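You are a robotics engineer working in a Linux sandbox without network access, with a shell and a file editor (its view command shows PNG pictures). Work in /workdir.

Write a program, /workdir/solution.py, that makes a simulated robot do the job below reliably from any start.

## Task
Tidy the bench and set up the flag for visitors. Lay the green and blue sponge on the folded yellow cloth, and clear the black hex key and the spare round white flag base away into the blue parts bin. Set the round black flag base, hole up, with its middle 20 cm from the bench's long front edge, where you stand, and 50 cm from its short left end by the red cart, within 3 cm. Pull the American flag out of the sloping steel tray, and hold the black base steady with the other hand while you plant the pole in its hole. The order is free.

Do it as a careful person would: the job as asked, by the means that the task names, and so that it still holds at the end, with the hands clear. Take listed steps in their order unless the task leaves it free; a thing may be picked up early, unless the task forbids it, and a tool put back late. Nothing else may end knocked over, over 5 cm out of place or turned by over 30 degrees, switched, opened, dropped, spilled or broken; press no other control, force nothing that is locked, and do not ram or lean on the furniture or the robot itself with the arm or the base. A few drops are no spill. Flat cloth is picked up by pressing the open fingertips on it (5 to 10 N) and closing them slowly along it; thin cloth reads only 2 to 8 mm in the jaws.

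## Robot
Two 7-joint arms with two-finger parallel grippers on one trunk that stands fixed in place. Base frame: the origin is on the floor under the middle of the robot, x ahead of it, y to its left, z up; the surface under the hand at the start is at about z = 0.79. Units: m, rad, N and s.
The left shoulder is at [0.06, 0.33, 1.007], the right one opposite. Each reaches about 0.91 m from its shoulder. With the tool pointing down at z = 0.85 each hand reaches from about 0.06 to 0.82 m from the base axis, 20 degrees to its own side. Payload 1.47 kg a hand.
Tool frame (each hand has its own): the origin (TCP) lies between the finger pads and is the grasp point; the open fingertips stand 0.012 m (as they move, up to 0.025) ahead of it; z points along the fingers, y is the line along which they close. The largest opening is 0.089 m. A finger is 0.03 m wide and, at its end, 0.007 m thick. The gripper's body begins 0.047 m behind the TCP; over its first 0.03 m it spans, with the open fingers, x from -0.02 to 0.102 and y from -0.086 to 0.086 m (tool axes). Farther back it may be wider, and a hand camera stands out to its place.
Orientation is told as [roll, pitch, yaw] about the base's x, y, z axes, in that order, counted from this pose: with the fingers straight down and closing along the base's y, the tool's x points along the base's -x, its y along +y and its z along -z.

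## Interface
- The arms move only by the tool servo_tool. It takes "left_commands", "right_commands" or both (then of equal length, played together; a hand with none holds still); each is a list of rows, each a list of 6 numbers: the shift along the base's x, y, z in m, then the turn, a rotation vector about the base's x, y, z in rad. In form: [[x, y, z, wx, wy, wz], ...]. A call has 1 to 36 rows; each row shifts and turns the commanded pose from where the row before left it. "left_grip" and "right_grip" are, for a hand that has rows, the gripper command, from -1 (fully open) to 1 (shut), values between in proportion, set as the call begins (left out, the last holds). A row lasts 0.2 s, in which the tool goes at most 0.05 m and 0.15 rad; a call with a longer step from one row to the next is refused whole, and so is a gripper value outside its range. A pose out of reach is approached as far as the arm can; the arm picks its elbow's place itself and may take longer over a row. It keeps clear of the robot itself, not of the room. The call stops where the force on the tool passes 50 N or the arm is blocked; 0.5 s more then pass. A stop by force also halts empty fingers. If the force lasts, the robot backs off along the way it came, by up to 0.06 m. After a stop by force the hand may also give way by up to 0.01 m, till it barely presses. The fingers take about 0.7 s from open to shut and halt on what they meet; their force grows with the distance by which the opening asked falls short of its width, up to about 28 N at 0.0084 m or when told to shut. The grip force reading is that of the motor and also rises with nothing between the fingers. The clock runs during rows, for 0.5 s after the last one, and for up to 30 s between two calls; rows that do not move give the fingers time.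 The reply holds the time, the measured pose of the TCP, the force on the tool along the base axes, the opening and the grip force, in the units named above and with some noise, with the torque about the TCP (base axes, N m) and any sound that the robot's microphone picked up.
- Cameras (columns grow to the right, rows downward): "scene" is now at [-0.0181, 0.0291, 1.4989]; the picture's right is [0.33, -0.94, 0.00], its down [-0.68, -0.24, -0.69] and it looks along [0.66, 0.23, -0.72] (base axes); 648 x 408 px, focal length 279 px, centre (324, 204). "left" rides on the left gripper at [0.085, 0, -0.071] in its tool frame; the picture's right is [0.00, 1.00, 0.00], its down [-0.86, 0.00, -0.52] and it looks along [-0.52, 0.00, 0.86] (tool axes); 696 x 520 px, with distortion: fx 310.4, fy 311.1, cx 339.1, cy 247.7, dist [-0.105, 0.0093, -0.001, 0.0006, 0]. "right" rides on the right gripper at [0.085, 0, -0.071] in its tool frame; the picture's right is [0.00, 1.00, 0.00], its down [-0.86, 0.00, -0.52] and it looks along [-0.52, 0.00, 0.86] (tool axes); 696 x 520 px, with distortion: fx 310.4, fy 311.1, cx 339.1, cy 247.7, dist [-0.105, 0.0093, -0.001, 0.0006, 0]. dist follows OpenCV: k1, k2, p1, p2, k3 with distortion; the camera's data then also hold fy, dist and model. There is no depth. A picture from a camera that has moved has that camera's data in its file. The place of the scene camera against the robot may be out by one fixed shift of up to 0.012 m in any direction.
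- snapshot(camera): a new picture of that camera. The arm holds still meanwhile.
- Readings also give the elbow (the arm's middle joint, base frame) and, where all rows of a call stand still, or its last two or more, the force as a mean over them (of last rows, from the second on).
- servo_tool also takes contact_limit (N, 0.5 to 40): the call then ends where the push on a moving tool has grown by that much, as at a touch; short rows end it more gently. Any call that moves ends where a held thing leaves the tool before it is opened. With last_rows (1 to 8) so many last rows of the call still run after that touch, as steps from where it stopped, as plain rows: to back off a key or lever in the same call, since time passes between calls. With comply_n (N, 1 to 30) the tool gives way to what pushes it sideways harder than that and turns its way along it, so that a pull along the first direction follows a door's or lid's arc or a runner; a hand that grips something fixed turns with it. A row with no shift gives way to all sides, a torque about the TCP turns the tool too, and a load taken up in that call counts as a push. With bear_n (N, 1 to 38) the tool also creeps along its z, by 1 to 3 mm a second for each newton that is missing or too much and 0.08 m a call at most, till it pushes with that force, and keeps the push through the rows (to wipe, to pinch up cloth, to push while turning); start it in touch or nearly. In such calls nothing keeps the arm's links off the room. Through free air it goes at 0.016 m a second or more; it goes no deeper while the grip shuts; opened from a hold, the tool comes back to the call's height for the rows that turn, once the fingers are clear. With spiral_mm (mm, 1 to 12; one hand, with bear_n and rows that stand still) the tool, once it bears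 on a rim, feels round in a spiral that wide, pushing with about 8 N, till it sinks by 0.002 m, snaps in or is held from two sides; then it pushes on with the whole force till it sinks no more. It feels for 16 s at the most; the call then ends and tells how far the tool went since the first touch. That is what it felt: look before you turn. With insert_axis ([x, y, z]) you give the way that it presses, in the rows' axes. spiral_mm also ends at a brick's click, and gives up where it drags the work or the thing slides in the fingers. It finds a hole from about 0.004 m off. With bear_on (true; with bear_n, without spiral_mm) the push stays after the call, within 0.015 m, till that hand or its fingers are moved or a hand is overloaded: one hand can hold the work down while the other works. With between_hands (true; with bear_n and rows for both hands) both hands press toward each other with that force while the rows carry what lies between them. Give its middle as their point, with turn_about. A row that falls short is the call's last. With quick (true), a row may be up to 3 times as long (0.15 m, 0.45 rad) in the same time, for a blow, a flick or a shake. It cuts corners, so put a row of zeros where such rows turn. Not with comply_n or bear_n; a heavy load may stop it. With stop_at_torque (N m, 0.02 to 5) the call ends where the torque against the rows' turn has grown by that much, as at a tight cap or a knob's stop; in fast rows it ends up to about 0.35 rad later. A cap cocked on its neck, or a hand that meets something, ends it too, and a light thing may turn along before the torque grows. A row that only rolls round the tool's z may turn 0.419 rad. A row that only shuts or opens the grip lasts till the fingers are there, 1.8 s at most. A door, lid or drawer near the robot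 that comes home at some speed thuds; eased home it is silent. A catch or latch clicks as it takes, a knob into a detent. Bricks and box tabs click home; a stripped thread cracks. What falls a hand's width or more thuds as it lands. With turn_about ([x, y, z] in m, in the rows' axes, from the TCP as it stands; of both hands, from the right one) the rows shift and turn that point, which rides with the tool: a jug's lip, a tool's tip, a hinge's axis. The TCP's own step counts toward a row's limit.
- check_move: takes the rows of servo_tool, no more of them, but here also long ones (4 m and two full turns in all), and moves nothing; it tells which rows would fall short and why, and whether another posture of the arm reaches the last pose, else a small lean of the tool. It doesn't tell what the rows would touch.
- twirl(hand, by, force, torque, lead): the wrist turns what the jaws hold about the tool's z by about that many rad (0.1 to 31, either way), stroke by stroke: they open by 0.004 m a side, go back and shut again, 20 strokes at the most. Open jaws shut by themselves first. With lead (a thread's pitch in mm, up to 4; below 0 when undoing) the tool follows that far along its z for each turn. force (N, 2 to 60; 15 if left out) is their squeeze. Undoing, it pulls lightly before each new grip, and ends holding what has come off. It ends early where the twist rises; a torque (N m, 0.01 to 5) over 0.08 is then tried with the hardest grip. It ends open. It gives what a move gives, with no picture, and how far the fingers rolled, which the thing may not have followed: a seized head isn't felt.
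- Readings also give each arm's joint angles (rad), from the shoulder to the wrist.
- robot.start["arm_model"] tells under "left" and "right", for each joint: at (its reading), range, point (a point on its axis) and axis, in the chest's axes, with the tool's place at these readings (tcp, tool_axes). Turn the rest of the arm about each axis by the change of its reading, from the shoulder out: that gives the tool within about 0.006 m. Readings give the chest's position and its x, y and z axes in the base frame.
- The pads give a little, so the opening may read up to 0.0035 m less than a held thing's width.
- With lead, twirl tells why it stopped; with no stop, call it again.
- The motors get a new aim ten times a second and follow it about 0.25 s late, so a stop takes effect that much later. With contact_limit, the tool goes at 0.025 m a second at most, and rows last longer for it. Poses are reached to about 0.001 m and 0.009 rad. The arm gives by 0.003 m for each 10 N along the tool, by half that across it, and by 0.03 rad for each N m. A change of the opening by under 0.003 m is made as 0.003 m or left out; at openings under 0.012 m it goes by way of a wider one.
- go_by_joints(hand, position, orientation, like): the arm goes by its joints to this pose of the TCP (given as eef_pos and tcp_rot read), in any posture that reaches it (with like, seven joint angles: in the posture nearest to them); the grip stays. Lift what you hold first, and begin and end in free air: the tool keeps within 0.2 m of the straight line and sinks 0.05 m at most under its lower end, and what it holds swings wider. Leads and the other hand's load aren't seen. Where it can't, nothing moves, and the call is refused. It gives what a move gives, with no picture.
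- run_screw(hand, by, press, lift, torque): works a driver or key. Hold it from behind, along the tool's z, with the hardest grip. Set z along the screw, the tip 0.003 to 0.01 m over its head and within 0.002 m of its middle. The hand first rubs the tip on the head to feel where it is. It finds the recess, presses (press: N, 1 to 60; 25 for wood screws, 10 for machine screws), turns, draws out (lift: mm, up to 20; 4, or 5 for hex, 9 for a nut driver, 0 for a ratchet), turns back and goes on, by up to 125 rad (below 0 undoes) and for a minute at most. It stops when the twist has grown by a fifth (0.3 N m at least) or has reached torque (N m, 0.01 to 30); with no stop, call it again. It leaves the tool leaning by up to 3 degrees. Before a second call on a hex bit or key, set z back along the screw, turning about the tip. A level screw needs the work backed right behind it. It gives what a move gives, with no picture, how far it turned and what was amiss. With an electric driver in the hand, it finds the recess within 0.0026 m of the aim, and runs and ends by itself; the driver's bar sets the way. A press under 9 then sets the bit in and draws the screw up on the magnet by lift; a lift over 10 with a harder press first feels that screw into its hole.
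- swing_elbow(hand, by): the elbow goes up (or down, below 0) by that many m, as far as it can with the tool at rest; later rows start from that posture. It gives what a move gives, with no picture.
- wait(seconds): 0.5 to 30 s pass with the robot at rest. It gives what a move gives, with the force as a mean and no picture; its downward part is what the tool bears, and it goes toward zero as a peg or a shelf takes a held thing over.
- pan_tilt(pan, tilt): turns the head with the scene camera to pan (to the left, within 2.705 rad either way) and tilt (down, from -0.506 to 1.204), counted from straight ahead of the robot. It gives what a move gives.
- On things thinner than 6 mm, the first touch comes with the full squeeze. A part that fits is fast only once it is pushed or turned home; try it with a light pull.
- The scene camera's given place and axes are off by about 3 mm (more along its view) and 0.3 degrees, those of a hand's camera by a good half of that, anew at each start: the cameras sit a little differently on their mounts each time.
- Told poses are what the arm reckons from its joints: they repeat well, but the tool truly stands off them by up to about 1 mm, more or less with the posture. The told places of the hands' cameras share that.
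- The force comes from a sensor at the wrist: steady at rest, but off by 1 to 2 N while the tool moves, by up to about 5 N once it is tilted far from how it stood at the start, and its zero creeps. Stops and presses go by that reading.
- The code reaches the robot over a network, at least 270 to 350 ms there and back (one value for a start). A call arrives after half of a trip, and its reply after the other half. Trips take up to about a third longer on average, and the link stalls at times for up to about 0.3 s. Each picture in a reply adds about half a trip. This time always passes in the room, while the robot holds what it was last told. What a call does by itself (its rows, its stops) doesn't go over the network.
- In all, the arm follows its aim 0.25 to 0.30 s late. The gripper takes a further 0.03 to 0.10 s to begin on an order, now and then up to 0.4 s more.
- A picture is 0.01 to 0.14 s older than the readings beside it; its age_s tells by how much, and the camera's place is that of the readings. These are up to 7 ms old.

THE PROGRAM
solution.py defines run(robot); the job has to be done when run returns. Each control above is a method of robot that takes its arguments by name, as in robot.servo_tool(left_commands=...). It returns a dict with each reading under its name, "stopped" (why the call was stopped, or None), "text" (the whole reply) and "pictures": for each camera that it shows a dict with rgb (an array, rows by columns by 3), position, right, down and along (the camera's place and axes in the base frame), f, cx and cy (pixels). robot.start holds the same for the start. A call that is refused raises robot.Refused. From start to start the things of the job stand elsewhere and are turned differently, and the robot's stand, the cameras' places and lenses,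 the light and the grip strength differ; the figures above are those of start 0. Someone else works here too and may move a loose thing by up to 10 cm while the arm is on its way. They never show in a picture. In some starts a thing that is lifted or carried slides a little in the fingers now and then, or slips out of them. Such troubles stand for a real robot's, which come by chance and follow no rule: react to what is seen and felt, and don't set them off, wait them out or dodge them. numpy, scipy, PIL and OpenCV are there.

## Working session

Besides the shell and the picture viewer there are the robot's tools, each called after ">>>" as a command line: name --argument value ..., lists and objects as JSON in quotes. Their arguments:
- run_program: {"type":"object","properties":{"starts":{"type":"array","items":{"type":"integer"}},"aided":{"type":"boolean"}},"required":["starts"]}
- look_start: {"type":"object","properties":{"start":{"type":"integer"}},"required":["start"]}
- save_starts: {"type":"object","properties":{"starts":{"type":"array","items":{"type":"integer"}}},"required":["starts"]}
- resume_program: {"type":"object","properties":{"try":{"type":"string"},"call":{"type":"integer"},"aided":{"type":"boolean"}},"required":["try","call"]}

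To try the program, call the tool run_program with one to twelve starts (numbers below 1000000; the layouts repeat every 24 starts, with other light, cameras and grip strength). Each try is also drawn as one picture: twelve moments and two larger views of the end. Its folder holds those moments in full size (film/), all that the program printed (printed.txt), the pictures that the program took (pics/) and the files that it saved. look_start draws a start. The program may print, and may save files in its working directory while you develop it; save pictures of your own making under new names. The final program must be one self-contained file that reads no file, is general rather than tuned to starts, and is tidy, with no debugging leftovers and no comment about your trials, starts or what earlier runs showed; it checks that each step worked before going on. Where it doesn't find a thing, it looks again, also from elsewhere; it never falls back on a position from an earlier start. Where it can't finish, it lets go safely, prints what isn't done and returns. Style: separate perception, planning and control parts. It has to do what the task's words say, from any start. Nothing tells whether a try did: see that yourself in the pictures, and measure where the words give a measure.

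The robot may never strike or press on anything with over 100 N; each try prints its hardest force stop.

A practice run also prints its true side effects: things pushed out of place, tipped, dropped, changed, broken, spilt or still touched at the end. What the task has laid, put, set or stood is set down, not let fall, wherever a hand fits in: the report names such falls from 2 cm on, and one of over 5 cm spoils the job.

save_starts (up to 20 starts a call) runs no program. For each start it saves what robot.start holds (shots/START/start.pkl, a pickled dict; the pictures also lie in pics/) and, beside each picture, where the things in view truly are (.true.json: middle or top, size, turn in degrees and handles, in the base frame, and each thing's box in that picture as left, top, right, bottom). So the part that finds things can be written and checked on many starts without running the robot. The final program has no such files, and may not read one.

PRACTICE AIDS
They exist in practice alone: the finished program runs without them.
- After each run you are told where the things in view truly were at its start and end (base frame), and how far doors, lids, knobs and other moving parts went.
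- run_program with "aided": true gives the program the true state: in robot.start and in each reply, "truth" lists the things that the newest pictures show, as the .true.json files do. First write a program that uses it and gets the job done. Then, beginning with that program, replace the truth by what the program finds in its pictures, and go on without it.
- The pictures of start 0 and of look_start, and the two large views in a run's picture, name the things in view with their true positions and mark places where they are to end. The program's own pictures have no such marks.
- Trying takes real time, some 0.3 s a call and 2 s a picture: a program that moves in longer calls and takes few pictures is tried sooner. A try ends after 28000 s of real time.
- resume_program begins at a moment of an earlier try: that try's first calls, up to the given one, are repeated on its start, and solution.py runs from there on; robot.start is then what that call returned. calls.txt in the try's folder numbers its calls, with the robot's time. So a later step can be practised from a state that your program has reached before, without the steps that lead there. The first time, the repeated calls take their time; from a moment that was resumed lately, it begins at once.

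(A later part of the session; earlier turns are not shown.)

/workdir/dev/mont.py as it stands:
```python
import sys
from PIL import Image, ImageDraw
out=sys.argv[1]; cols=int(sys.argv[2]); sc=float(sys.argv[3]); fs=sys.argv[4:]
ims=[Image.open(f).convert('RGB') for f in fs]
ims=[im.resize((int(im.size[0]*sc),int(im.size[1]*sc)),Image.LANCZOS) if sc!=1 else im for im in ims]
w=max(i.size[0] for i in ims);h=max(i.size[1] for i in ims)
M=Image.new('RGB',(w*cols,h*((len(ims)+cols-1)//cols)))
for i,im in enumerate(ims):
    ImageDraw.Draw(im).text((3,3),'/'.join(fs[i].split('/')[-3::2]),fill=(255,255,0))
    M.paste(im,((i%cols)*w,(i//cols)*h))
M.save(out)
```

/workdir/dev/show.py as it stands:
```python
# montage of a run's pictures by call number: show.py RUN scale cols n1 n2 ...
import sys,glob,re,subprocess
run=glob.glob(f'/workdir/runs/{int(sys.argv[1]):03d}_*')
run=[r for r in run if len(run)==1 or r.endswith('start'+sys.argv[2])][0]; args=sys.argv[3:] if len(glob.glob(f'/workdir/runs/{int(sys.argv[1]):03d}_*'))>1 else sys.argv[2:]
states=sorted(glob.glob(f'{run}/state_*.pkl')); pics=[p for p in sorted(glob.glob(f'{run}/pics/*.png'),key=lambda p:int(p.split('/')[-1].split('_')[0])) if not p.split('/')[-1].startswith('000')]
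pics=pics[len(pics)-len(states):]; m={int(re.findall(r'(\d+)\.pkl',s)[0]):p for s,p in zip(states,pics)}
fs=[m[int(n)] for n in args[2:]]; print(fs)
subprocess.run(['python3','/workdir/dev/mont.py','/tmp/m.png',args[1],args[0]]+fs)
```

```bash
cd /workdir; python3 dev/sum.py 081 402 426 368 369 371 398 422 | fold -w 250
```

```text
===== 368
[  2]sponge/r 0.95; [ 11]sponge low/r 0.22; dn 0.0054; [ 27]key/l 1.46; [ 39]key low/l 3.2; dn -0.0068; [ 53]no key; [ 53]black/r 0.0; [ 62]rate black 0.6221014; [ 64]black low/r 0.08; 
  !![ 66]    servo r  p [ 0.5457 -STOP stopped in row 7 (right hand): the held thing left the tool; the commanded pose is now the measured one
; 
  !![ 68] PRINT With the black base: the right hand lost what it held.
; [ 71]black/l 0.0; [ 81]black low/l 0.2; 
  !![ 82]    servo l  p [ 0.5465 -STOP stopped in row 6 (left hand): the held thing left the tool; the commanded pose is now the measured one
; 
  !![ 84] PRINT With the black base: the left hand lost what it held.
; [ 87]black/l 0.0; [ 95]black low/l 0.2; dn 0.0003; [103]white/l 0.29; [113]white low/l 0.97; dn 0.0086; [132]pole/l 0.91; [139]steady/r 0.18; [139]plant/l 1.46; [143]no black; [143]rate black 0.4262175; taps 4 depth 24; [189]rate white 0.6986932; 
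  !![190] PRINT The bench is tidy and the flag stands.

===== 369
[  2]sponge/l 2.57; [ 12]sponge low/l 0.33; dn 0.0095; [ 26]no sponge; [ 28]ERR sponge 14.1 5.4; [ 30]sponge/lR 0.02; [ 35]sponge/lR 0.02; [ 43]sponge low/l 0.31; dn -0.0012; [ 56]drag/r 0.0; [ 66]sponge/l 0.0; [ 76]sponge low/l 0.13; dn 0.0061; [ 89
]key/l 0.06; [ 99]key low/l 3.13; dn -0.0064; [113]no key; [113]black/r 0.0; [121]rate black 0.1568420; [123]black/l 0.0; [133]black low/l 0.21; 
  !![135]    servo l  p [ 0.4763 -STOP stopped in row 5 (left hand): the held thing left the tool; the commanded pose is now the measured one
; 
  !![137] PRINT With the black base: the left hand lost what it held.
; [140]black/l 0.1; [148]black low/l 0.13; dn 0.0001; [156]white/l 0.29; [165]white low/l 0.97; dn 0.0084; [186]pole/l 0.97; [193]steady/r 0.73; [193]plant/l 0.67; taps 3 depth 24; 
  !![245] PRINT The bench is tidy and the flag stands.

===== 371
[  0]ERR cloth -7.2 3.5; [  2]sponge/l 2.55; [ 11]sponge low/l 0.28; dn 0.0073; [ 27]key/r 0.19; [ 39]key low/r 3.08; dn -0.0044; [ 52]no key; [ 52]black/l 0.0; [ 60]rate black 0.5854730; [ 62]black low/l 0.21; dn 0.0002; [ 71]white/l 0.57; [ 78]rate
 white 0.0; [ 80]white/l 0.75; [ 86]rate white 0.6852001; [ 88]white low/l 1.12; dn 0.0132; [109]pole/l 1.03; [117]steady/r 0.2; [117]plant/l 1.41; [117]refused; [117]refused; [119]refused; 
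  !![128] PRINT With the flag: the pole does not sit in the hand as it should.
; [131]flag HIGH/l 0.91; dn -0.0; [147]pole/l 1.48; [157]steady/r 0.25; [157]plant/l 1.98; taps 3 depth 24; 
  !![205] PRINT The bench is tidy and the flag stands.

===== 398
[  3]sponge/l 0.67; [ 12]sponge low/l 0.28; dn 0.0067; [ 27]key/l 0.28; [ 34]rate key -0.30752280; [ 36]key/rR 1.69; [ 46]rate key None; [ 50]key low/r 0.84; dn -0.0001; [ 60]key/l 0.03; [ 65]ERR key 7.4 -0.3; [ 68]rate key 0.524096290; [ 72]key low/
l 2.91; dn -0.0067; [ 84]black/l 0.1; [ 92]black low/l 0.13; dn 0.0; [101]white/l 0.0; [110]white low/l 1.23; dn 0.0086; [130]pole/l 2.47; [138]steady/r 0.2; [138]plant/l 1.35; taps 5 depth 24; 
  !![203] PRINT The bench is tidy and the flag stands.

===== 402
[  3]sponge/l 1.05; [ 11]sponge low/l 0.19; dn 0.0052; [ 23]key/l 0.06; [ 33]key low/l 2.78; 
  !![ 34]    servo l  p [0.3855 0.STOP stopped in row 4 (left hand): the held thing left the tool; the commanded pose is now the measured one
; 
  !![ 36] PRINT With the hex key: the left hand lost what it held.
; [ 39]key/l 0.28; [ 49]key low/l 2.81; 
  !![ 50]    servo l  p [0.3783 0.STOP stopped in row 8 (left hand): the held thing left the tool; the commanded pose is now the measured one
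; 
  !![ 52] PRINT With the hex key: the left hand lost what it held.
; [ 55]key/l 0.06; [ 65]key low/l 2.8; dn -0.0025; [ 76]ERR key 8.8 24.; [ 76]black/l 0.0; [ 84]black low/l 0.06; dn 0.0001; [ 93]white/l 0.02; [102]white low/l 0.91; dn 0.0096; [120]pole/l 2.58; [128]steady/r 0.22; [128]plant/l 1.58; taps 4 depth 24
; [181]rate white 0.3297242; [187]no white; [191]no white; [195]no white; [198]no white; [201]no white; [204]no white; [206]no white; [209]no white; [212]no white; [216]no white; [219]no white; [222]no white; [226]no white; [228]no white; [230]no whi
te; [233]no white; [236]no white; [239]no white; 
  !![240] PRINT Not done: putting the white base in the bin (the white base was not found).

===== 422
[  3]sponge/l 0.85; [ 12]sponge low/l 0.29; dn 0.0072; [ 27]rate cloth 0.7232175; [ 27]key/l 0.33; [ 38]key low/l 3.08; dn -0.0061; [ 51]no key; [ 51]black/l 0.1; 
  !![ 59] PRINT With the black base: it slides out of the left hand.
; [ 59]black low/l 0.26; dn 0.0013; [ 68]black/l 0.1; [ 74]rate black 0.6504394; [ 76]black low/l 0.16; dn 0.0002; [ 84]white/l 0.0; [ 93]white low/l 1.23; dn 0.0093; [107]rate bin 0.704418244; [113]pole/l 2.45; [121]steady/r 0.2; [121]plant/l 1.37; 
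taps 3 depth 24; [178]rate white 0.6097249; 
  !![180] PRINT The bench is tidy and the flag stands.

===== 426
[  0]ERR sponge -0.6 8.5; [  3]sponge/l 0.91; [ 12]sponge low/l 0.42; [ 17]rate cloth 0.7333005; dn 0.0058; [ 24]key/l 0.07; [ 34]key low/l 2.85; 
  !![ 35]    servo l  p [0.3786 0.STOP stopped in row 6 (left hand): the held thing left the tool; the commanded pose is now the measured one
; 
  !![ 37] PRINT With the hex key: the left hand lost what it held.
; [ 40]key/l 0.07; [ 50]key low/l 2.95; 
  !![ 52]    servo l {'left_grip':STOP stopped in row 1 (left hand): the held thing left the tool; the commanded pose is now the measured one
; 
  !![ 53] PRINT With the hex key: the left hand lost what it held.
; [ 56]key/l 0.07; [ 66]key low/l 2.87; dn -0.0073; [ 77]ERR key 6.8 34.9; [ 77]black/l 0.0; [ 85]black low/l 0.07; dn -0.0001; [ 94]white/l 0.05; [101]rate white 0.7; [103]white low/l 0.96; dn 0.0089; [121]pole/l 2.53; [129]steady/r 0.2; [129]plant/
l 1.56; taps 3 depth 24; 
  !![181] PRINT The bench is tidy and the flag stands.
```

```bash
cd /workdir; awk '/^\[ *(2[3-9]|[3-8][0-9])\]/' runs/081_start402/log.txt | cut -c1-230 | head -120
```

```text
[ 23]    snap left
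[ 23] hanging 0.0
[ 23] rate cloth 0.9153148854961832
[ 23] seen sponge [0.413  0.4689 0.808 ] yaw 59 q 0.95 (0.089, 0.06, 0.032) err [-3.   1.9] tyaw None tilt None
[ 23] PLAN key left  cost 0.06 [0.3804 0.2336 0.8197] z [-0.08 -0.37 -0.93] x [ 0.21  0.9  -0.37] back [0.   0.   0.11] q [ 0.21 -0.38 -0.14  2.55  0.38  1.06  1.23]
[ 24]    servo l {'left_grip': 0.42} p [0.4131 0.4633 0.9577] w 0.0256 gf 0.0 F [ 0.3 -0.5 -0.2] t 66.2 cpu 12  
[ 25]    go_by l  p [0.3803 0.2336 0.9302] w 0.0256 gf 0.1 F [ 0.3 -0.4 -0.1] t 71.7 cpu 12  
[ 26]    snap left
[ 26] seen key [0.3895 0.2395 0.79  ] yaw 257 q 0.99 1 err [6.3 3.8] tyaw -104.0 tilt 0
[ 27]    servo l  p [0.3882 0.2326 0.9288] w 0.0256 gf 0.0 F [ 0.2 -0.2 -0.2] t 73.7 cpu 13  
[ 28]    servo l {'contact_limit': 4} p [0.3881 0.2322 0.8235] w 0.0256 gf 0.1 F [ 0.2 -0.3 -0.1] t 80.0 cpu 13  
[ 29]    snap left
[ 29] rate key 1.0
[ 30]    servo l {'contact_limit': 3} p [0.3881 0.2328 0.8191] w 0.0256 gf 0.2 F [-0.3 -0.6  0.7] t 83.0 cpu 13 STOP stopped in row 7 (left hand): the force on the tool changed by as much as was asked; the commanded pose now lies 
[ 31]    servo l  p [0.3884 0.2329 0.8191] w 0.0256 gf 0.2 F [-0.5 -0.5  2.3] t 84.1 cpu 13  
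[ 32]    servo l {'left_grip': 1.0} p [0.3879 0.2326 0.819 ] w 0.0061 gf 27.0 F [0.9 0.2 2.3] t 86.1 cpu 13  
[ 33]    servo l  p [0.3877 0.233  0.8305] w 0.0061 gf 26.8 F [ 0.2 -0.4 -0.6] t 87.8 cpu 13  
[ 33] route [3 5 6 7 9 9 9 9 9 9 9 9 9]
[ 33] route ends at [ 0.41 -0.25  0.18  2.53  0.57  0.79  1.57]
[ 33] PLAN key low left  cost 2.78 [0.3536 0.0606 0.836 ] z [-0.07 -0.36 -0.93] x [ 0.19  0.91 -0.37] back [0.   0.   0.12] q [ 0.7  -0.33 -0.12  2.47  0.4   0.89  1.72]
[ 34]    servo l  p [0.3855 0.2187 0.863 ] w 0.0 gf 23.5 F [ 0.  -0.5 -0.3] t 89.7 cpu 13 STOP stopped in row 4 (left hand): the held thing left the tool; the commanded pose is now the measured one 
[ 35]    servo l {'left_grip': 1.0} p [0.3855 0.2187 0.863 ] w 0.0 gf 22.8 F [ 0.1 -0.4 -0.1] t 91.4 cpu 13  
[ 36]    servo l {'left_grip': 0.33} p [0.3855 0.2187 0.863 ] w 0.03 gf 0.0 F [ 0.1 -0.2 -0.2] t 93.5 cpu 13  
[ 36] PRINT With the hex key: the left hand lost what it held.
[ 37]    servo l {'contact_limit': 6} p [0.3851 0.2191 0.9298] w 0.03 gf 0.1 F [ 0.2 -0.6  0. ] t 97.3 cpu 13  
[ 38]    go_by l  p [0.3918 0.2221 1.0588] w 0.03 gf 0.2 F [-0.2 -1.1 -0.1] t 99.3 cpu 14  
[ 39]    snap left
[ 39] rate bin 0.892312682452157
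[ 39] seen key [0.392  0.2385 0.79  ] yaw 260 q 1.00 1 err [6.  0.6] tyaw -101.0 tilt 0
[ 39] PLAN key left  cost 0.28 [0.3908 0.2315 0.8197] z [-0.07 -0.37 -0.93] x [-0.16 -0.91  0.37] back [0.   0.   0.11] q [ 0.21 -0.36 -0.14  2.54  0.39  1.03 -1.87]
[ 40]    servo l {'left_grip': 0.42} p [0.392  0.2225 1.0586] w 0.026 gf 0.1 F [ 0.1 -0.4 -0.1] t 106.8 cpu 19  
[ 41]    go_by l  p [0.3902 0.231  0.9297] w 0.026 gf 0.1 F [ 0.2 -0.4  0.1] t 111.0 cpu 19  
[ 42]    snap left
[ 42] seen key [0.385  0.2395 0.79  ] yaw 260 q 1.00 1 err [-1.   1.6] tyaw -101.0 tilt 0
[ 43]    servo l  p [0.3849 0.2327 0.9302] w 0.026 gf 0.1 F [ 0.3 -0.3 -0.2] t 113.0 cpu 19  
[ 44]    servo l {'contact_limit': 4} p [0.3842 0.2328 0.8248] w 0.026 gf 0.1 F [ 0.2 -0.4 -0.2] t 119.4 cpu 19  
[ 45]    snap left
[ 45] rate key 0.8739206314086914
[ 46]    servo l {'contact_limit': 3} p [0.3844 0.2327 0.8193] w 0.026 gf 0.1 F [ 0.  -0.2  0.2] t 122.6 cpu 19 STOP stopped in row 9 (left hand): the force on the tool changed by as much as was asked; the commanded pose now lies 
[ 47]    servo l  p [0.3846 0.2326 0.8192] w 0.0256 gf 0.1 F [-0.6 -0.2  2.5] t 123.7 cpu 19  
[ 48]    servo l {'left_grip': 1.0} p [0.3843 0.2331 0.8189] w 0.0061 gf 27.4 F [ 0.2 -0.4  1.3] t 125.8 cpu 19  
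[ 49]    servo l  p [0.3841 0.2329 0.8308] w 0.0061 gf 27.5 F [ 0.1 -0.1 -0.6] t 127.5 cpu 19  
[ 49] route [3 5 6 7 9 9 9 9 9 9 9 9 9]
[ 49] route ends at [ 0.47 -0.25  0.12  2.53  0.56  0.79 -1.56]
[ 49] PLAN key low left  cost 2.81 [0.3542 0.0612 0.8359] z [-0.08 -0.36 -0.93] x [-0.18 -0.91  0.37] back [0.   0.   0.12] q [ 0.7  -0.33 -0.12  2.47  0.41  0.89 -1.42]
[ 50]    servo l  p [0.3783 0.1933 0.8901] w 0.0 gf 22.6 F [ 0.1 -0.5 -0.3] t 130.3 cpu 20 STOP stopped in row 8 (left hand): the held thing left the tool; the commanded pose is now the measured one 
[ 51]    servo l {'left_grip': 1.0} p [0.3782 0.1933 0.89  ] w 0.0 gf 22.9 F [ 0.1 -0.2 -0.7] t 132.1 cpu 20  
[ 52]    servo l {'left_grip': 0.33} p [0.3783 0.1933 0.8901] w 0.03 gf 0.1 F [ 0.1 -0.3 -0.4] t 134.2 cpu 20  
[ 52] PRINT With the hex key: the left hand lost what it held.
[ 53]    servo l {'contact_limit': 6} p [0.378  0.1933 0.9307] w 0.03 gf 0.0 F [ 0.1 -0.2 -0.6] t 136.7 cpu 20  
[ 54]    go_by l  p [0.3747 0.1871 1.0588] w 0.03 gf 0.0 F [-0.1 -0.2 -0.5] t 138.7 cpu 20  
[ 55]    snap left
[ 55] rate bin 0.8997576177285319
[ 55] seen key [0.3965 0.2135 0.79  ] yaw 249 q 0.94 1 err [-4.5 -0.2] tyaw -112.0 tilt 0
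[ 55] PLAN key left  cost 0.06 [0.3939 0.2069 0.8197] z [-0.14 -0.35 -0.93] x [ 0.34  0.86 -0.37] back [0.   0.   0.11] q [ 0.26 -0.28 -0.12  2.46  0.39  1.08  1.14]
[ 56]    servo l {'left_grip': 0.42} p [0.3747 0.1871 1.0587] w 0.026 gf 0.1 F [ 0.  -0.3 -0.3] t 145.5 cpu 25  
[ 57]    go_by l  p [0.3939 0.2069 0.9294] w 0.026 gf 0.1 F [ 0.2 -0.2 -0.5] t 149.9 cpu 25  
[ 58]    snap left
[ 58] seen key [0.4075 0.2165 0.79  ] yaw 248 q 1.00 1 err [6.5 2.8] tyaw -112.0 tilt 0
[ 59]    servo l  p [0.4048 0.2102 0.9297] w 0.026 gf 0.1 F [ 0.2 -0.3 -0.8] t 151.8 cpu 25  
[ 60]    servo l {'contact_limit': 4} p [0.4048 0.21   0.8245] w 0.026 gf 0.0 F [ 0.1 -0.4 -0.7] t 158.2 cpu 25  
[ 61]    snap left
[ 61] rate key 1.0
[ 62]    servo l {'contact_limit': 3} p [0.4054 0.21   0.8192] w 0.026 gf 0.1 F [ 0.1 -0.6 -0.2] t 161.3 cpu 25 STOP stopped in row 8 (left hand): the force on the tool changed by as much as was asked; the commanded pose now lies 
[ 63]    servo l  p [0.4055 0.2099 0.8192] w 0.026 gf 0.1 F [-0.6 -0.9  2.2] t 162.4 cpu 25  
[ 64]    servo l {'left_grip': 1.0} p [0.4057 0.2101 0.819 ] w 0.0061 gf 26.8 F [0.5 0.1 2. ] t 164.6 cpu 25  
[ 65]    servo l  p [0.4045 0.2101 0.8301] w 0.0061 gf 26.5 F [-0.2 -0.6 -0.8] t 166.3 cpu 25  
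[ 65] route [3 3 3 3 3 5 6 7 9 9 9 9 9]
[ 65] route ends at [ 0.43 -0.25  0.16  2.53  0.57  0.79  1.55]
[ 65] PLAN key low left  cost 2.8 [0.3544 0.0609 0.836 ] z [-0.07 -0.37 -0.93] x [ 0.19  0.91 -0.38] back [0.   0.   0.12] q [ 0.7  -0.33 -0.12  2.47  0.41  0.89  1.7 ]
[ 66]    servo l  p [0.4623 0.1449 0.8495] w 0.0061 gf 27.2 F [ 0.  -0.4 -0.4] t 169.8 cpu 25  
[ 67]    servo l  p [0.4095 0.0873 0.9083] w 0.0061 gf 27.2 F [ 0.1 -0.2 -0.9] t 172.9 cpu 25  
[ 68]    servo l  p [0.3545 0.0615 0.9095] w 0.0061 gf 27.3 F [ 0.3 -0.4 -0.9] t 175.1 cpu 25  
[ 68] arrived at [ 0.42 -0.25  0.17  2.53  0.58  0.79  1.55]
[ 69]    snap left
[ 69] rate bin 0.9486360612109115
[ 70]    servo l  p [0.3552 0.0605 0.9096] w 0.0061 gf 27.5 F [ 0.2 -0.3 -1.1] t 176.9 cpu 26  
[ 71]    servo l {'contact_limit': 4} p [0.3536 0.0602 0.8615] w 0.0061 gf 26.6 F [ 0.4 -0.3 -0.7] t 180.4 cpu 26  
[ 72]    servo l {'contact_limit': 2.5} p [0.3534 0.0607 0.8335] w 0.0061 gf 26.8 F [ 0.  -0.6 -0.2] t 185.6 cpu 26 STOP stopped in row 22 (left hand): the force on the tool changed by as much as was asked; the commanded pose now 
[ 72] set down at -0.0025
[ 73]    servo l {'left_grip': 0.6} p [0.3536 0.0606 0.8338] w 0.0181 gf 0.4 F [ 0.2 -0.6  0.7] t 187.5 cpu 26  
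[ 74]    servo l  p [0.3537 0.0607 0.8638] w 0.0181 gf 0.0 F [ 0.2 -0.4 -0.4] t 189.2 cpu 26  
[ 75]    servo l  p [0.3544 0.0606 0.9561] w 0.0181 gf 0.0 F [ 0.4 -0.3 -0.3] t 191.0 cpu 26  
[ 76]    snap left
[ 76] hanging False
[ 76] rate bin 0.9502635491282606
[ 76] seen key [0.3609 0.0872 0.794 ] yaw 256 q 0.80 -1 err [ 8.8 24. ] tyaw -102.0 tilt 0
[ 76] PLAN black left  cost 0.0 [0.5605 0.1108 0.827 ] z [ 0.  0. -1.] x [ 0.87 -0.5   0.  ] back [0.   0.   0.11] q [ 0.41  0.28 -0.    1.77 -0.    1.09 -0.11]
[ 77]    servo l {'left_grip': -0.12} p [0.3546 0.0607 0.9559] w 0.05 gf 0.0 F [ 0.3 -0.5 -0.7] t 198.9 cpu 31  
[ 78]    go_by l  p [0.5605 0.1113 0.9365] w 0.05 gf 0.1 F [-0.1 -0.6 -0.9] t 202.2 cpu 31  
[ 79]    snap left
[ 79] seen black [0.564  0.1023 0.79  ] yaw 0 q 0.85 None err [ 1.  -2.7] tyaw -80.0 tilt 0
[ 80]    servo l  p [0.564  0.101  0.9373] w 0.05 gf 0.1 F [ 0.1 -0.2 -0.6] t 204.0 cpu 31  
[ 81]    servo l {'contact_limit': 4} p [0.5639 0.102  0.8281] w 0.05 gf 0.1 F [ 0.3 -0.3 -0.7] t 210.6 cpu 31  
[ 82]    snap left
[ 82] rate black 0.754366683959961
[ 83]    servo l {'left_grip': 1.0} p [0.5643 0.1017 0.8288] w 0.0249 gf 28.3 F [ 0.3 -0.5 -0.4] t 213.4 cpu 31  
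[ 84]    servo l  p [0.5636 0.1017 0.8409] w 0.0249 gf 27.9 F [ 0.1 -0.2 -1.2] t 215.1 cpu 31  
[ 84] route [3 3 3 3 3 3 3]
[ 84] route ends at [ 0.49  0.18  0.06  2.15 -0.02  0.81  0.05]
[ 84] PLAN black low left  cost 0.06 [0.4693 0.0764 0.8288] z [ 0.  0. -1.] x [ 0.87 -0.5   0.  ] back [0.   0.   0.12] q [ 0.55  0.06  0.    2.03 -0.    1.06  0.03]
[ 85]    servo l  p [0.4965 0.084  0.8584] w 0.0249 gf 28.4 F [ 0.  -0.5 -1. ] t 220.7 cpu 34  
[ 86]    servo l  p [0.4695 0.0761 0.8584] w 0.0249 gf 27.5 F [ 0.2 -0.5 -1. ] t 222.4 cpu 34  
[ 86] arrived at [ 0.49  0.18  0.07  2.15 -0.02  0.81  0.05]
[ 87]    servo l  p [0.4696 0.0761 0.8583] w 0.0249 gf 27.8 F [ 0.3 -0.4 -1. ] t 223.5 cpu 34  
[ 88]    servo l {'contact_limit': 4} p [0.4691 0.0767 0.8547] w 0.0249 gf 27.9 F [ 0.2 -0.4 -1.1] t 224.9 cpu 34  
[ 89]    servo l {'contact_limit': 2.5} p [0.4697 0.0766 0.8289] w 0.0249 gf 28.0 F [ 0.2 -0.2 -0.4] t 229.6 cpu 34 STOP stopped in row 19 (left hand): the force on the tool changed by as much as was asked; the commanded pose now 
[ 89] set down at 0.0001
```

```bash
cd /workdir; awk '/^\[(10[3-9]|11[0-2]|17[6-9]|18[0-9]|19[01])\]/' runs/081_start402/log.txt | cut -c1-200 | grep -v "servo\|go_by"; python3 dev/show.py 081 402 0.9 2 $(grep -E "^\[(109|110|111|112|181|187|191)\] +snap" runs/081_start402/log.txt | sed -E 's/^\[ *([0-9]+)\].*/\1/' | tail -4)
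```

```text
[108] arrived at [ 0.32 -0.2   0.39  2.39  0.09  0.94  0.19]
[109]    snap left
[109] rate bin 0.792385484830458
[112] set down at 0.0096
[177]    snap left
[177] rate bin 0.8173810921902525
[177] rate sponge 0.8933197000681663
[181]    snap left
[181] rate bin 0.8135766672352038
[181] rate white 0.3297242522239685
[187]    snap right
[187] seen bin [0.343  0.0626 0.79  ] yaw 81 q 0.90 None err [-6.  -5.4] tyaw 169.0 tilt 0
[187] seen white None
[191]    snap left
[191] rate bin 0.8552631578947368
[191] seen white None
['/workdir/runs/081_start402/pics/139_left.png', '/workdir/runs/081_start402/pics/219_left.png', '/workdir/runs/081_start402/pics/225_right.png', '/workdir/runs/081_start402/pics/230_left.png']
```

View /tmp/m.png

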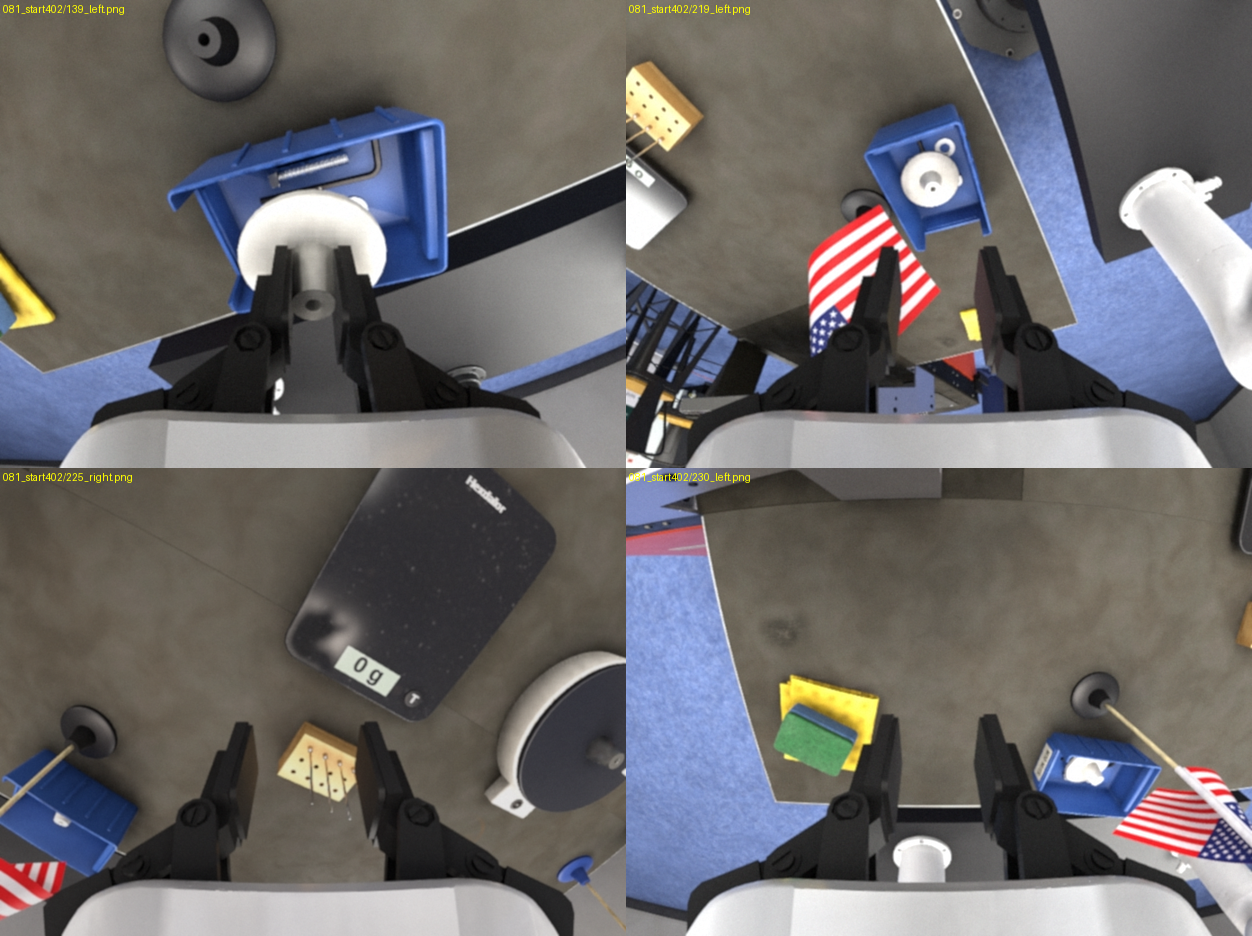

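```bash
cd /workdir; sed -n 1,470p src/p2_perception.py
```

```text
# ======================================================================================
# Perception
# ======================================================================================

class View:
    """One picture with its camera, and which of its pixels nothing is known to hide."""
    COARSE = 4

    def __init__(self, picture, spheres=(), gains=1.0):
        rgb = np.float32(picture["rgb"] * gains)
        self.rgb = np.minimum(np.where(picture["rgb"] > 250, rgb.max(-1, keepdims=True), rgb), 255)
        self.position = np.asarray(picture["position"], float)
        u, _, vt = np.linalg.svd(np.array([picture[k] for k in ("right", "down", "along")], float))
        self.axes = u @ vt
        self.focal = np.array([picture["f"], picture.get("fy", picture["f"])], float)
        self.centre = np.array([picture["cx"], picture["cy"]], float) - 0.5
        self.dist = np.array(picture.get("dist", np.zeros(5)), float)
        rows, cols = (np.arange(n // self.COARSE) * self.COARSE + 1.5 for n in self.rgb.shape[:2])
        self.coarse_rays = self.rays(np.stack(np.meshgrid(cols, rows), -1))
        self.clear = np.ones(self.coarse_rays.shape[:2], bool)
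        self.hide(spheres)
        self.tone, self.glare = None, None

    def distort(self, xy):
        k1, k2, p1, p2, k3 = self.dist
        x, y = xy[..., 0], xy[..., 1]
        r2 = x * x + y * y
        gain = 1 + r2 * (k1 + r2 * (k2 + r2 * k3))
        return np.stack([x * gain + 2 * p1 * x * y + p2 * (r2 + 2 * x * x),
                         y * gain + p1 * (r2 + 2 * y * y) + 2 * p2 * x * y], -1)

    def rays(self, pixels):
        seen = (np.asarray(pixels, float) - self.centre) / self.focal
        xy = seen.copy()
        for _ in range(15):
            xy += seen - self.distort(xy)
        return unit(np.concatenate([xy, np.ones_like(xy[..., :1])], -1) @ self.axes)

    def project(self, points):
        local = (np.asarray(points, float) - self.position) @ self.axes.T
        xy = np.clip(local[..., :2] / np.maximum(local[..., 2:], 1e-3), -3, 3)
        pixels = self.distort(xy) * self.focal + self.centre
        return np.where(local[..., 2:] > 1e-3, pixels, -1e3)

    def cast(self, points, z):
        """Where the lines of sight through these points meet the level z."""
        sight = np.asarray(points, float) - self.position
        return self.position + sight * (z - self.position[2]) / np.minimum(sight[..., 2:], -1e-4)

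    def hide(self, spheres):
        for sphere in spheres:
            to = sphere[:3] - self.position
            if to @ to > sphere[3] ** 2:
                self.clear &= self.coarse_rays @ to < np.sqrt(to @ to - sphere[3] ** 2)

    def behind(self, solids):
        """A copy in which these solids, too, hide what lies behind them."""
        other = copy.copy(self)
        for planes in solids:
            rate = self.coarse_rays @ planes[:, :3].T + 1e-9
            hit = -(planes[:, :3] @ self.position + planes[:, 3]) / rate
            enter = np.where(rate < 0, hit, 0).max(-1)
            other.clear = other.clear & (enter > np.where(rate > 0, hit, np.inf).min(-1))
        return other

    def coarse(self, layers):
        return cv2.resize(layers, self.clear.shape[::-1], interpolation=cv2.INTER_AREA)

    def shows(self, on_bench):
        """Which coarse pixels have a clear line of sight to the bench."""
        return self.clear & on_bench(self.cast(self.position + self.coarse_rays, BENCH_Z))

    def gains(self, on_bench):
        """The gains that undo the camera's colour cast: they give the bench's commonest colour its true value."""
        colours = self.coarse(self.rgb)[self.shows(on_bench)] + 1
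        if len(colours) < 50:
            return 1.0
        colours = (colours / colours[:, 1:2])[::1 + len(colours) // 500]
        alike = np.abs(colours[:, None] / colours - 1).max(2) < 0.03
        return BENCH_COLOUR / np.median(colours[alike[np.argmax(alike.sum(1))]], axis=0)

    def balance(self, on_bench, solids=()):
        """Sets tone: log brightness, redness and blueness of each pixel against the bench, where these solids
        don't hide that; and glare: the brightness from which on a pixel is washed out."""
        tone = np.log(self.rgb + 8)
        tone = np.stack([tone.mean(-1), tone[..., 0] - tone[..., 1], tone[..., 2] - tone[..., 1]], -1)
        small, past = self.coarse(tone), self.behind(solids)
        grey = (past.clear & (np.abs(small[..., 1] - 0.02) < 0.16) & (np.abs(small[..., 2] + 0.08) < 0.2)
                & (small[..., 0] < np.log(185)))
        top = grey & past.shows(on_bench)
        chosen = top if top.sum() > 150 else grey
        neutral = np.median(small[chosen], axis=0) if chosen.any() else np.float32((4.6, 0.04, -0.12))
        self.tone, self.glare = tone - neutral, np.log(230) - neutral[0]
        return self

    def sample(self, points):
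        """Tone at a sheet (rows, columns, 3) of points, and which of them are in sight."""
        pixels = self.project(points).astype(np.float32)
        tone = cv2.remap(self.tone, pixels, None, cv2.INTER_LINEAR, borderMode=cv2.BORDER_REPLICATE)
        clear = cv2.remap(self.clear.astype(np.uint8), (pixels - 1.5) / self.COARSE, None, cv2.INTER_NEAREST)
        return tone, clear > 0

    def is_dazzled(self):
        return np.mean(self.rgb.min(-1) > 245) > 0.2

    def sees(self, points):
        return float(self.sample(np.reshape(points, (1, -1, 3)))[1].mean())


class Sheet:
    """A picture laid onto a plane, whose two axes run along the rows and the columns."""

    def __init__(self, view, corner, axes, size, step):
        self.view, self.corner, self.axes, self.step = view, corner, np.array(axes, float), step
        rows, cols = (np.arange(0, length, step) for length in size)
        self.points = corner + rows[:, None, None] * self.axes[0] + cols[None, :, None] * self.axes[1]
        tone, self.clear = view.sample(self.points)
        self.light, self.red, self.blue = (np.ascontiguousarray(tone[..., i]) for i in range(3))
        self.tint = cv2.blur(self.blue - self.red, (3, 3))

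    @classmethod
    def level(cls, view, area, z, step):
        """The level z over an area, without the parts that are seen too flatly."""
        sheet = cls(view, np.r_[area[0][:2], z], np.eye(3)[:2], area[1][:2] - area[0][:2], step)
        sheet.clear &= unit(view.position - sheet.points)[..., 2] > 0.3
        return sheet

    @classmethod
    def facing(cls, view, middle, along, size, step):
        """A plane through a point that holds the direction `along` and faces the camera."""
        axes = np.array([unit(along), unit(np.cross(along, middle - view.position))])
        return cls(view, middle - np.array(size) / 2 @ axes, axes, size, step)

    def cells(self, points):
        """Row and column in which points appear."""
        normal = np.cross(*self.axes)
        depth = (self.corner - self.view.position) @ normal
        sight = np.asarray(points, float) - self.view.position
        hits = self.view.position + sight / np.maximum(sight @ normal / depth, 0.05)[..., None]
        return (hits - self.corner) @ self.axes.T / self.step

    def read(self, layer, points):
        """Interpolated values of a layer of a level sheet, at any array of x and y."""
        cells = ((points - self.corner[:2]) / self.step).astype(np.float32)
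        flat = cells.reshape(-1, 2)[:, ::-1]
        padded = np.pad(flat, ((0, -len(flat) % 1024), (0, 0))).reshape(-1, 1024, 2)
        values = cv2.remap(layer.astype(np.float32), padded, None, cv2.INTER_LINEAR, borderValue=np.nan)
        return values.ravel()[:len(flat)].reshape(cells.shape[:-1])

    def outline(self, parts):
        """Mask of what the convex parts cover."""
        mask = np.zeros(self.clear.shape, np.uint8)
        for part in parts:
            cells = np.clip(self.cells(part)[:, ::-1], -3000, 3000)
            cv2.fillConvexPoly(mask, cv2.convexHull(np.round(cells * 16).astype(np.int32)), 1, shift=4)
        return mask > 0

    def blobs(self, mask, least_area):
        """Middles of the patches of a mask, the largest first."""
        mask = cv2.morphologyEx(mask.astype(np.uint8), cv2.MORPH_OPEN, square(3))
        _, _, stats, middles = cv2.connectedComponentsWithStats(mask)
        order = 1 + np.argsort(-stats[1:, cv2.CC_STAT_AREA])
        return [self.corner + middles[i][::-1] * self.step @ self.axes for i in order
                if stats[i, cv2.CC_STAT_AREA] * self.step ** 2 >= least_area]

    def over(self, bench, margin=0.0):
        """Which cells have the bench's top behind them."""
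        return on_top(bench, self.view.cast(self.points, BENCH_Z), margin)


def around(point, reach):
    return np.asarray(point[:2]) - reach, np.asarray(point[:2]) + reach


def widen(area, by):
    return area[0] - by, area[1] + by


def within(area, points):
    return np.all((points[..., :2] >= area[0]) & (points[..., :2] <= area[1]), -1)


def ramp(values, low, high):
    return np.clip((values - low) / (high - low), 0, 1)


def square(side):
    return np.ones((side, side), np.uint8)


def narrow_peaks(layer, width):
    """How far a layer rises over its surroundings, in features of less than this many cells across."""
    return cv2.morphologyEx(layer, cv2.MORPH_TOPHAT, cv2.getStructuringElement(cv2.MORPH_ELLIPSE, (width, width)))


def mean_seen(values, least):
    """Mean along the last axis of the values that aren't nan, filled up with zeros to the least count."""
    return np.nansum(values, -1) / np.maximum(np.isfinite(values).sum(-1), least)


def climb(score, start, steps, halvings, moves=25):
    """Pattern search for the highest score."""
    best, steps = np.array(start, float), np.array(steps, float)
    top = score(best)
    for _ in range(halvings + 1):
        for _ in range(moves):
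            tries = best + np.vstack([np.diag(steps), -np.diag(steps)])
            scores = [score(t) for t in tries]
            if max(scores) <= top:
                break
            best, top = tries[int(np.argmax(scores))], max(scores)
        steps /= 2
    return best, top


def on_top(bench, points, margin=0.0):
    local = bench.to_local(points)
    return ((local[..., 0] > margin) & (local[..., 0] < BENCH_DEPTH - margin)
            & (local[..., 1] < -margin) & (local[..., 1] > margin - BENCH_LENGTH))


def in_front(points):
    """Where the bench's top is, however the robot stands at it."""
    return (np.abs(points[..., 0] - 0.56) < 0.14) & (np.abs(points[..., 1]) < 0.4)


def work_area(bench):
    corners = bench.to_base(box((-0.07, 0.74), (0.07, -1.0), (0,)))
    return corners.min(0)[:2], corners.max(0)[:2]


def bench_masks(sheet):
    """Which cells look like the bench's grey top, like the floor or the cart, and like the top's bright trim."""
    red, blue = (cv2.blur(layer, (3, 3)) for layer in (sheet.red, sheet.blue))
    masks = ((np.abs(red) < 0.09) & (np.abs(blue) < 0.12) & (np.abs(sheet.light) < 0.6),
             (blue > 0.2) | (red > 0.3), narrow_peaks(sheet.light, 7) > 0.3)
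    return [mask & sheet.clear for mask in masks]


def strongest_line(points, angles):
    """Of lines whose normals have these angles, the one with the most points: its angle and their offsets."""
    bins = np.arange(-1.5, 1.5, 0.002)
    votes = [np.convolve(np.histogram(points @ heading(a), bins)[0], np.ones(5), "same") for a in angles]
    i, j = np.unravel_index(np.argmax(votes), np.shape(votes))
    offsets = points @ heading(angles[i])
    return angles[i], offsets[np.abs(offsets - bins[j]) < 0.008]


def find_bench(views):
    """The bench's front left corner and its turn, from where its top ends in trim or gives way to floor.
    None unless both edges are seen, with the top behind them."""
    sheets = [Sheet.level(view, np.array([(0.0, -0.7), (1.0, 1.15)]), BENCH_Z, 0.002) for view in views]
    points = np.hstack([sheet.points for sheet in sheets])
    clear, top, floor, trim = (np.hstack(masks) for masks in zip(*([s.clear, *bench_masks(s)] for s in sheets)))

    def edge(outward):
        def holds(mask, *steps):
            return np.all([np.roll(mask, -step * np.array(outward), (0, 1)) for step in steps], 0)

        ends = ~floor & holds(floor, 1, 3, 5) | trim & holds(~trim & ~floor, 1, 3, 5)
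        return ends & holds(top, -4, -8, -14, -22)

    yaw, front = strongest_line(points[edge((-1, 0))], np.radians(np.arange(-20, 20.1, 0.25)))
    if len(front) < 100:
        return None
    depth, leftward = points @ heading(yaw) - np.median(front), points @ heading(yaw + np.pi / 2)
    near_half = clear & (depth > 0) & (depth < BENCH_DEPTH / 2)
    votes, bins = np.histogram(leftward[near_half], 200, weights=(top - 1.5 * floor)[near_half])
    end = bins[np.argmax(np.cumsum(votes))]
    _, left = strongest_line(points[edge((0, 1)) & (np.abs(leftward - end) < 0.04)], [yaw + np.pi / 2])
    dev_log("bench fit", len(front), len(left), round(top[near_half & (leftward < end)].mean(), 2))  #DEV
    if len(left) < 50 or top[near_half & (leftward < end)].mean() < 0.65:
        return None
    corner = (np.median(front) + 0.002) * heading(yaw) + (np.median(left) - 0.002) * heading(yaw + np.pi / 2)
    return Place(corner + UP * BENCH_Z, yaw)


def is_yellow(sheet):
    washed_out = (sheet.blue < -0.08) & (sheet.light > sheet.view.glare - 0.2)
    strong = (sheet.blue < -0.6) | (sheet.blue < -0.2) & (sheet.light > 0.15)
    return (strong | washed_out) & (sheet.red < -0.25 * sheet.blue - 0.03) & (sheet.red > -0.3)


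def is_wood(sheet):
    return (sheet.blue < -0.14) & (sheet.red > -0.1 * sheet.blue) & (sheet.red < 0.55) & (sheet.light > -0.35)


def is_slate(sheet):
    return (cv2.blur(sheet.blue - 0.3 * sheet.light, (3, 3)) > 0.1) & (sheet.blue < 0.3) & (sheet.red > -0.15)


def is_green(sheet):
    return (sheet.red < -0.17) & (sheet.blue < 0.08)


def is_blue(sheet):
    return (sheet.blue > 0.25) & (sheet.red < -0.12)


def is_sponge(sheet):
    return is_green(sheet) | (sheet.red < -0.2)


def plain_votes(colour):
    return lambda sheet, bench: colour(sheet) * 2.0 - 1


def cloth_votes(sheet, bench):
    return np.where(is_yellow(sheet), 1.0, is_sponge(sheet) * sheet.over(bench) - 1.0)


def bin_votes(sheet, bench):
    carpet = ~sheet.over(bench, 0.004) & is_blue(sheet) & (sheet.blue < 0.56)
    return np.where(carpet | (sheet.light > 0.55), 0.0, is_blue(sheet) * 2.0 - 1)


def sponge_votes(sheet, bench):
    carpet = ~sheet.over(bench, 0.004) & is_blue(sheet)
    return np.where(carpet, 0.0, is_sponge(sheet) * 2.0 - 1)


@dataclass
class ColouredFinder:
    """Finds a thing by laying its outline on votes: 1 for it, -1 against it, 0 unknown."""
    colour: object
    votes: object
    shapes: dict
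    least_area: float
    yaws: object
    least_quality: float
    least_rating: float = 0.6

    def fit(self, view, bench, start, yaws, step):
        """The best place near `start`; its quality is the agreement, given with the share in sight."""
        parts = self.shapes[start.form]
        corners = np.vstack(parts)
        middle = start.point + UP * corners[:, 2].max() / 2
        size = 2 * np.linalg.norm(corners, axis=1).max() + 0.1
        sheet = Sheet.facing(view, middle, np.cross(middle - view.position, view.axes[0]), (size, size), 0.0015)
        votes = self.votes(sheet, bench) * sheet.clear

        def place_at(state):
            return replace(start, point=np.r_[state[:2], start.point[2]], yaw=state[2])

        def mask(state):
            return sheet.outline([place_at(state).to_base(part) for part in parts])

        def score(state):
            return float(votes[mask(state)].sum())

        states = sorted(((*start.point[:2], yaw) for yaw in yaws), key=score, reverse=True)
        fits = [climb(score, state, (step, step, 12 * step), 3, 25 if len(yaws) > 1 else 1) for state in states[:4]]
        state = max(fits, key=lambda fit: fit[1])[0]
        inside = mask(state)
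        rim = (cv2.dilate(inside.astype(np.uint8), square(13)) > 0) & ~inside
        agree, against = (votes[inside] > 0).sum(), (votes[inside] < 0).sum() + (votes[rim] > 0).sum()
        in_sight = (votes[inside] != 0).mean() if inside.any() else 0.0
        return replace(place_at(state), quality=agree / max(agree + against, 1)), in_sight

    def find(self, view, bench, area, z):
        height = np.vstack(next(iter(self.shapes.values())))[:, 2].max()
        sheet = Sheet.level(view, area, z + height / 2, 0.003)
        best = None
        for seed in sheet.blobs(self.colour(sheet) & sheet.clear & sheet.over(bench), self.least_area)[:3]:
            for rank, form in enumerate(self.shapes):
                place, in_sight = self.fit(view, bench, Place(np.r_[seed[:2], z], form=form),
                                           bench.yaw + np.array(self.yaws), 0.008)
                place.quality *= min(1.0, 1.3 * in_sight) - 0.05 * bool(rank)
                if best is None or place.quality > best.quality:
                    best = place
                if place.quality > 0.85:
                    break
        return best

    def rate(self, view, bench, place):
        fitted, in_sight = self.fit(view, bench, place, [place.yaw], 0.003)
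        return fitted.quality if in_sight > 0.15 else None


@dataclass
class DiscFinder:
    """Finds a flag base as a circle along which `strength` is greater inside than outside."""
    strength: object
    contrast: float
    least_quality: float
    least_rating: float = 0.33

    def rings(self, sheet, layer, centres, offsets):
        """The layer, in units of the least contrast, along circles that lie so far outside the rim."""
        circle = ring(1, 0, 32)[:, :2]
        return [sheet.read(layer, centres[..., None, :] + (DISC_RADIUS + r) * circle) / self.contrast for r in offsets]

    def search(self, view, bench, area, z, least_seen):
        step = 0.001 if np.ptp(area, axis=0).max() < 0.4 else 0.0015
        sheet = Sheet.level(view, widen(area, 0.05), z + DISC_THICK / 2, step)
        layer = np.where(sheet.clear, cv2.blur(self.strength(sheet), (3, 3)), np.nan)

        def score(centres):
            *inside, near, far = self.rings(sheet, layer, centres, (-0.0035, -0.0015, 0.0005, 0.005, 0.011))
            shading = 1.3 * np.fmax(near - far, 0)
            return mean_seen(np.clip(np.max(inside, 0) - near - shading, -1, 1), least_seen)

        def sharpness(centre):
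            inside, outside = self.rings(sheet, layer, centre, (-0.0018, 0.0018))
            return np.nansum(np.clip(inside - outside, -1, 2))

        filled = cv2.blur(np.nan_to_num(np.minimum(layer, 2 * self.contrast)), (int(0.05 / step),) * 2)
        likely = (filled > 0.2 * self.contrast) & within(area, sheet.points) & on_top(bench, sheet.points)
        centres = sheet.points[::2, ::2][likely[::2, ::2]][:, :2]
        if not len(centres):
            return None
        centre, _ = climb(sharpness, centres[np.argmax(score(centres))], (0.002, 0.002), 3, 4)
        return Place(np.r_[centre, z], 0.0, float(score(centre)))

    def find(self, view, bench, area, z):
        return self.search(view, bench, area, z, 24)

    def rate(self, view, bench, place):
        if view.sees(place.to_base(ring(DISC_RADIUS, DISC_THICK))) < 0.3:
            return None
        found = self.search(view, bench, around(place.point, 0.007), place.point[2], 8)
        return found.quality if found else 0.0


def darkness(sheet):
    colourful = (np.abs(sheet.red) > 0.2) | (np.abs(sheet.blue - 0.05) > 0.27)
    return np.where(colourful, -0.1, 2.5 * sheet.blue - sheet.light)


def whiteness(sheet):
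    return sheet.light - 1.5 * (np.abs(sheet.blue - 0.07) + np.abs(sheet.red))


class KeyFinder:
    """Finds the hex key as a dark L, by stations that stand out from both their sides: ten on the long arm
    and three on the short one; four more, beyond its ends, must not. Its place is the middle of the long arm,
    with yaw toward the bend; its form is 1, or -1 if it lies mirrored."""
    least_quality, least_rating = 0.8, 0.5

    def __init__(self):
        half = KEY_LONG / 2
        stations = np.array([(a, 0) for a in np.linspace(0.004 - half, half - 0.012, 10)]
                            + [(half, b) for b in (0.012, 0.020, KEY_SHORT - 0.005)]
                            + [(-half - 0.01, 0), (half + 0.012, 0), (half, KEY_SHORT + 0.01), (half, -0.011)])
        across = 0.007 * np.array([(0, 1)] * 10 + [(1, 0)] * 3 + [(0, 1)] * 2 + [(1, 0)] * 2)
        self.probes = np.stack([stations, stations + across, stations - across])

    def layer(self, view, area, z):
        """A sheet, and a layer of it in which the key is a ridge."""
        sheet = Sheet.level(view, widen(area, 0.07), z + KEY_THICK / 2, 0.001)
        colour = np.maximum(np.abs(sheet.red) - 0.15, 0) + np.maximum(-sheet.blue - 0.12, 0)
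        return sheet, cv2.blur(1.5 * np.clip(sheet.blue, -0.15, 0.15) - sheet.light - 2 * colour, (3, 3))

    def ridges(self, sheet, layer, centres, yaw, form):
        """How far each station stands out from both its sides; nan where it is hidden."""
        points = centres[..., None, None, :] + (self.probes * (1, form)) @ turn(UP * yaw)[:2, :2].T
        middle, left, right = np.moveaxis(sheet.read(layer, points), -2, 0)
        tints = sheet.read(sheet.tint, points[..., 1:, :, :])
        unlike = 0.5 * np.abs(left - right) + np.maximum(np.ptp(tints, axis=-2) - 0.08, 0)
        return middle - np.maximum(left, right) - unlike

    def score(self, sheet, layer, centres, yaw, form, full=0.15):
        r = np.clip(self.ridges(sheet, layer, centres, yaw, form) / full, -0.5, 1)
        return (0.6 * mean_seen(r[..., :10], 7) + 0.4 * mean_seen(r[..., 10:13], 2.5)
                - 0.4 * mean_seen(np.maximum(r[..., 13:], 0), 4))

    def find(self, view, bench, area, z):
        sheet, layer = self.layer(view, area, z)
        thin = narrow_peaks(layer, 13)
        crest = (thin > 0.12) & (thin >= cv2.dilate(thin, square(3)) * 0.97)
```

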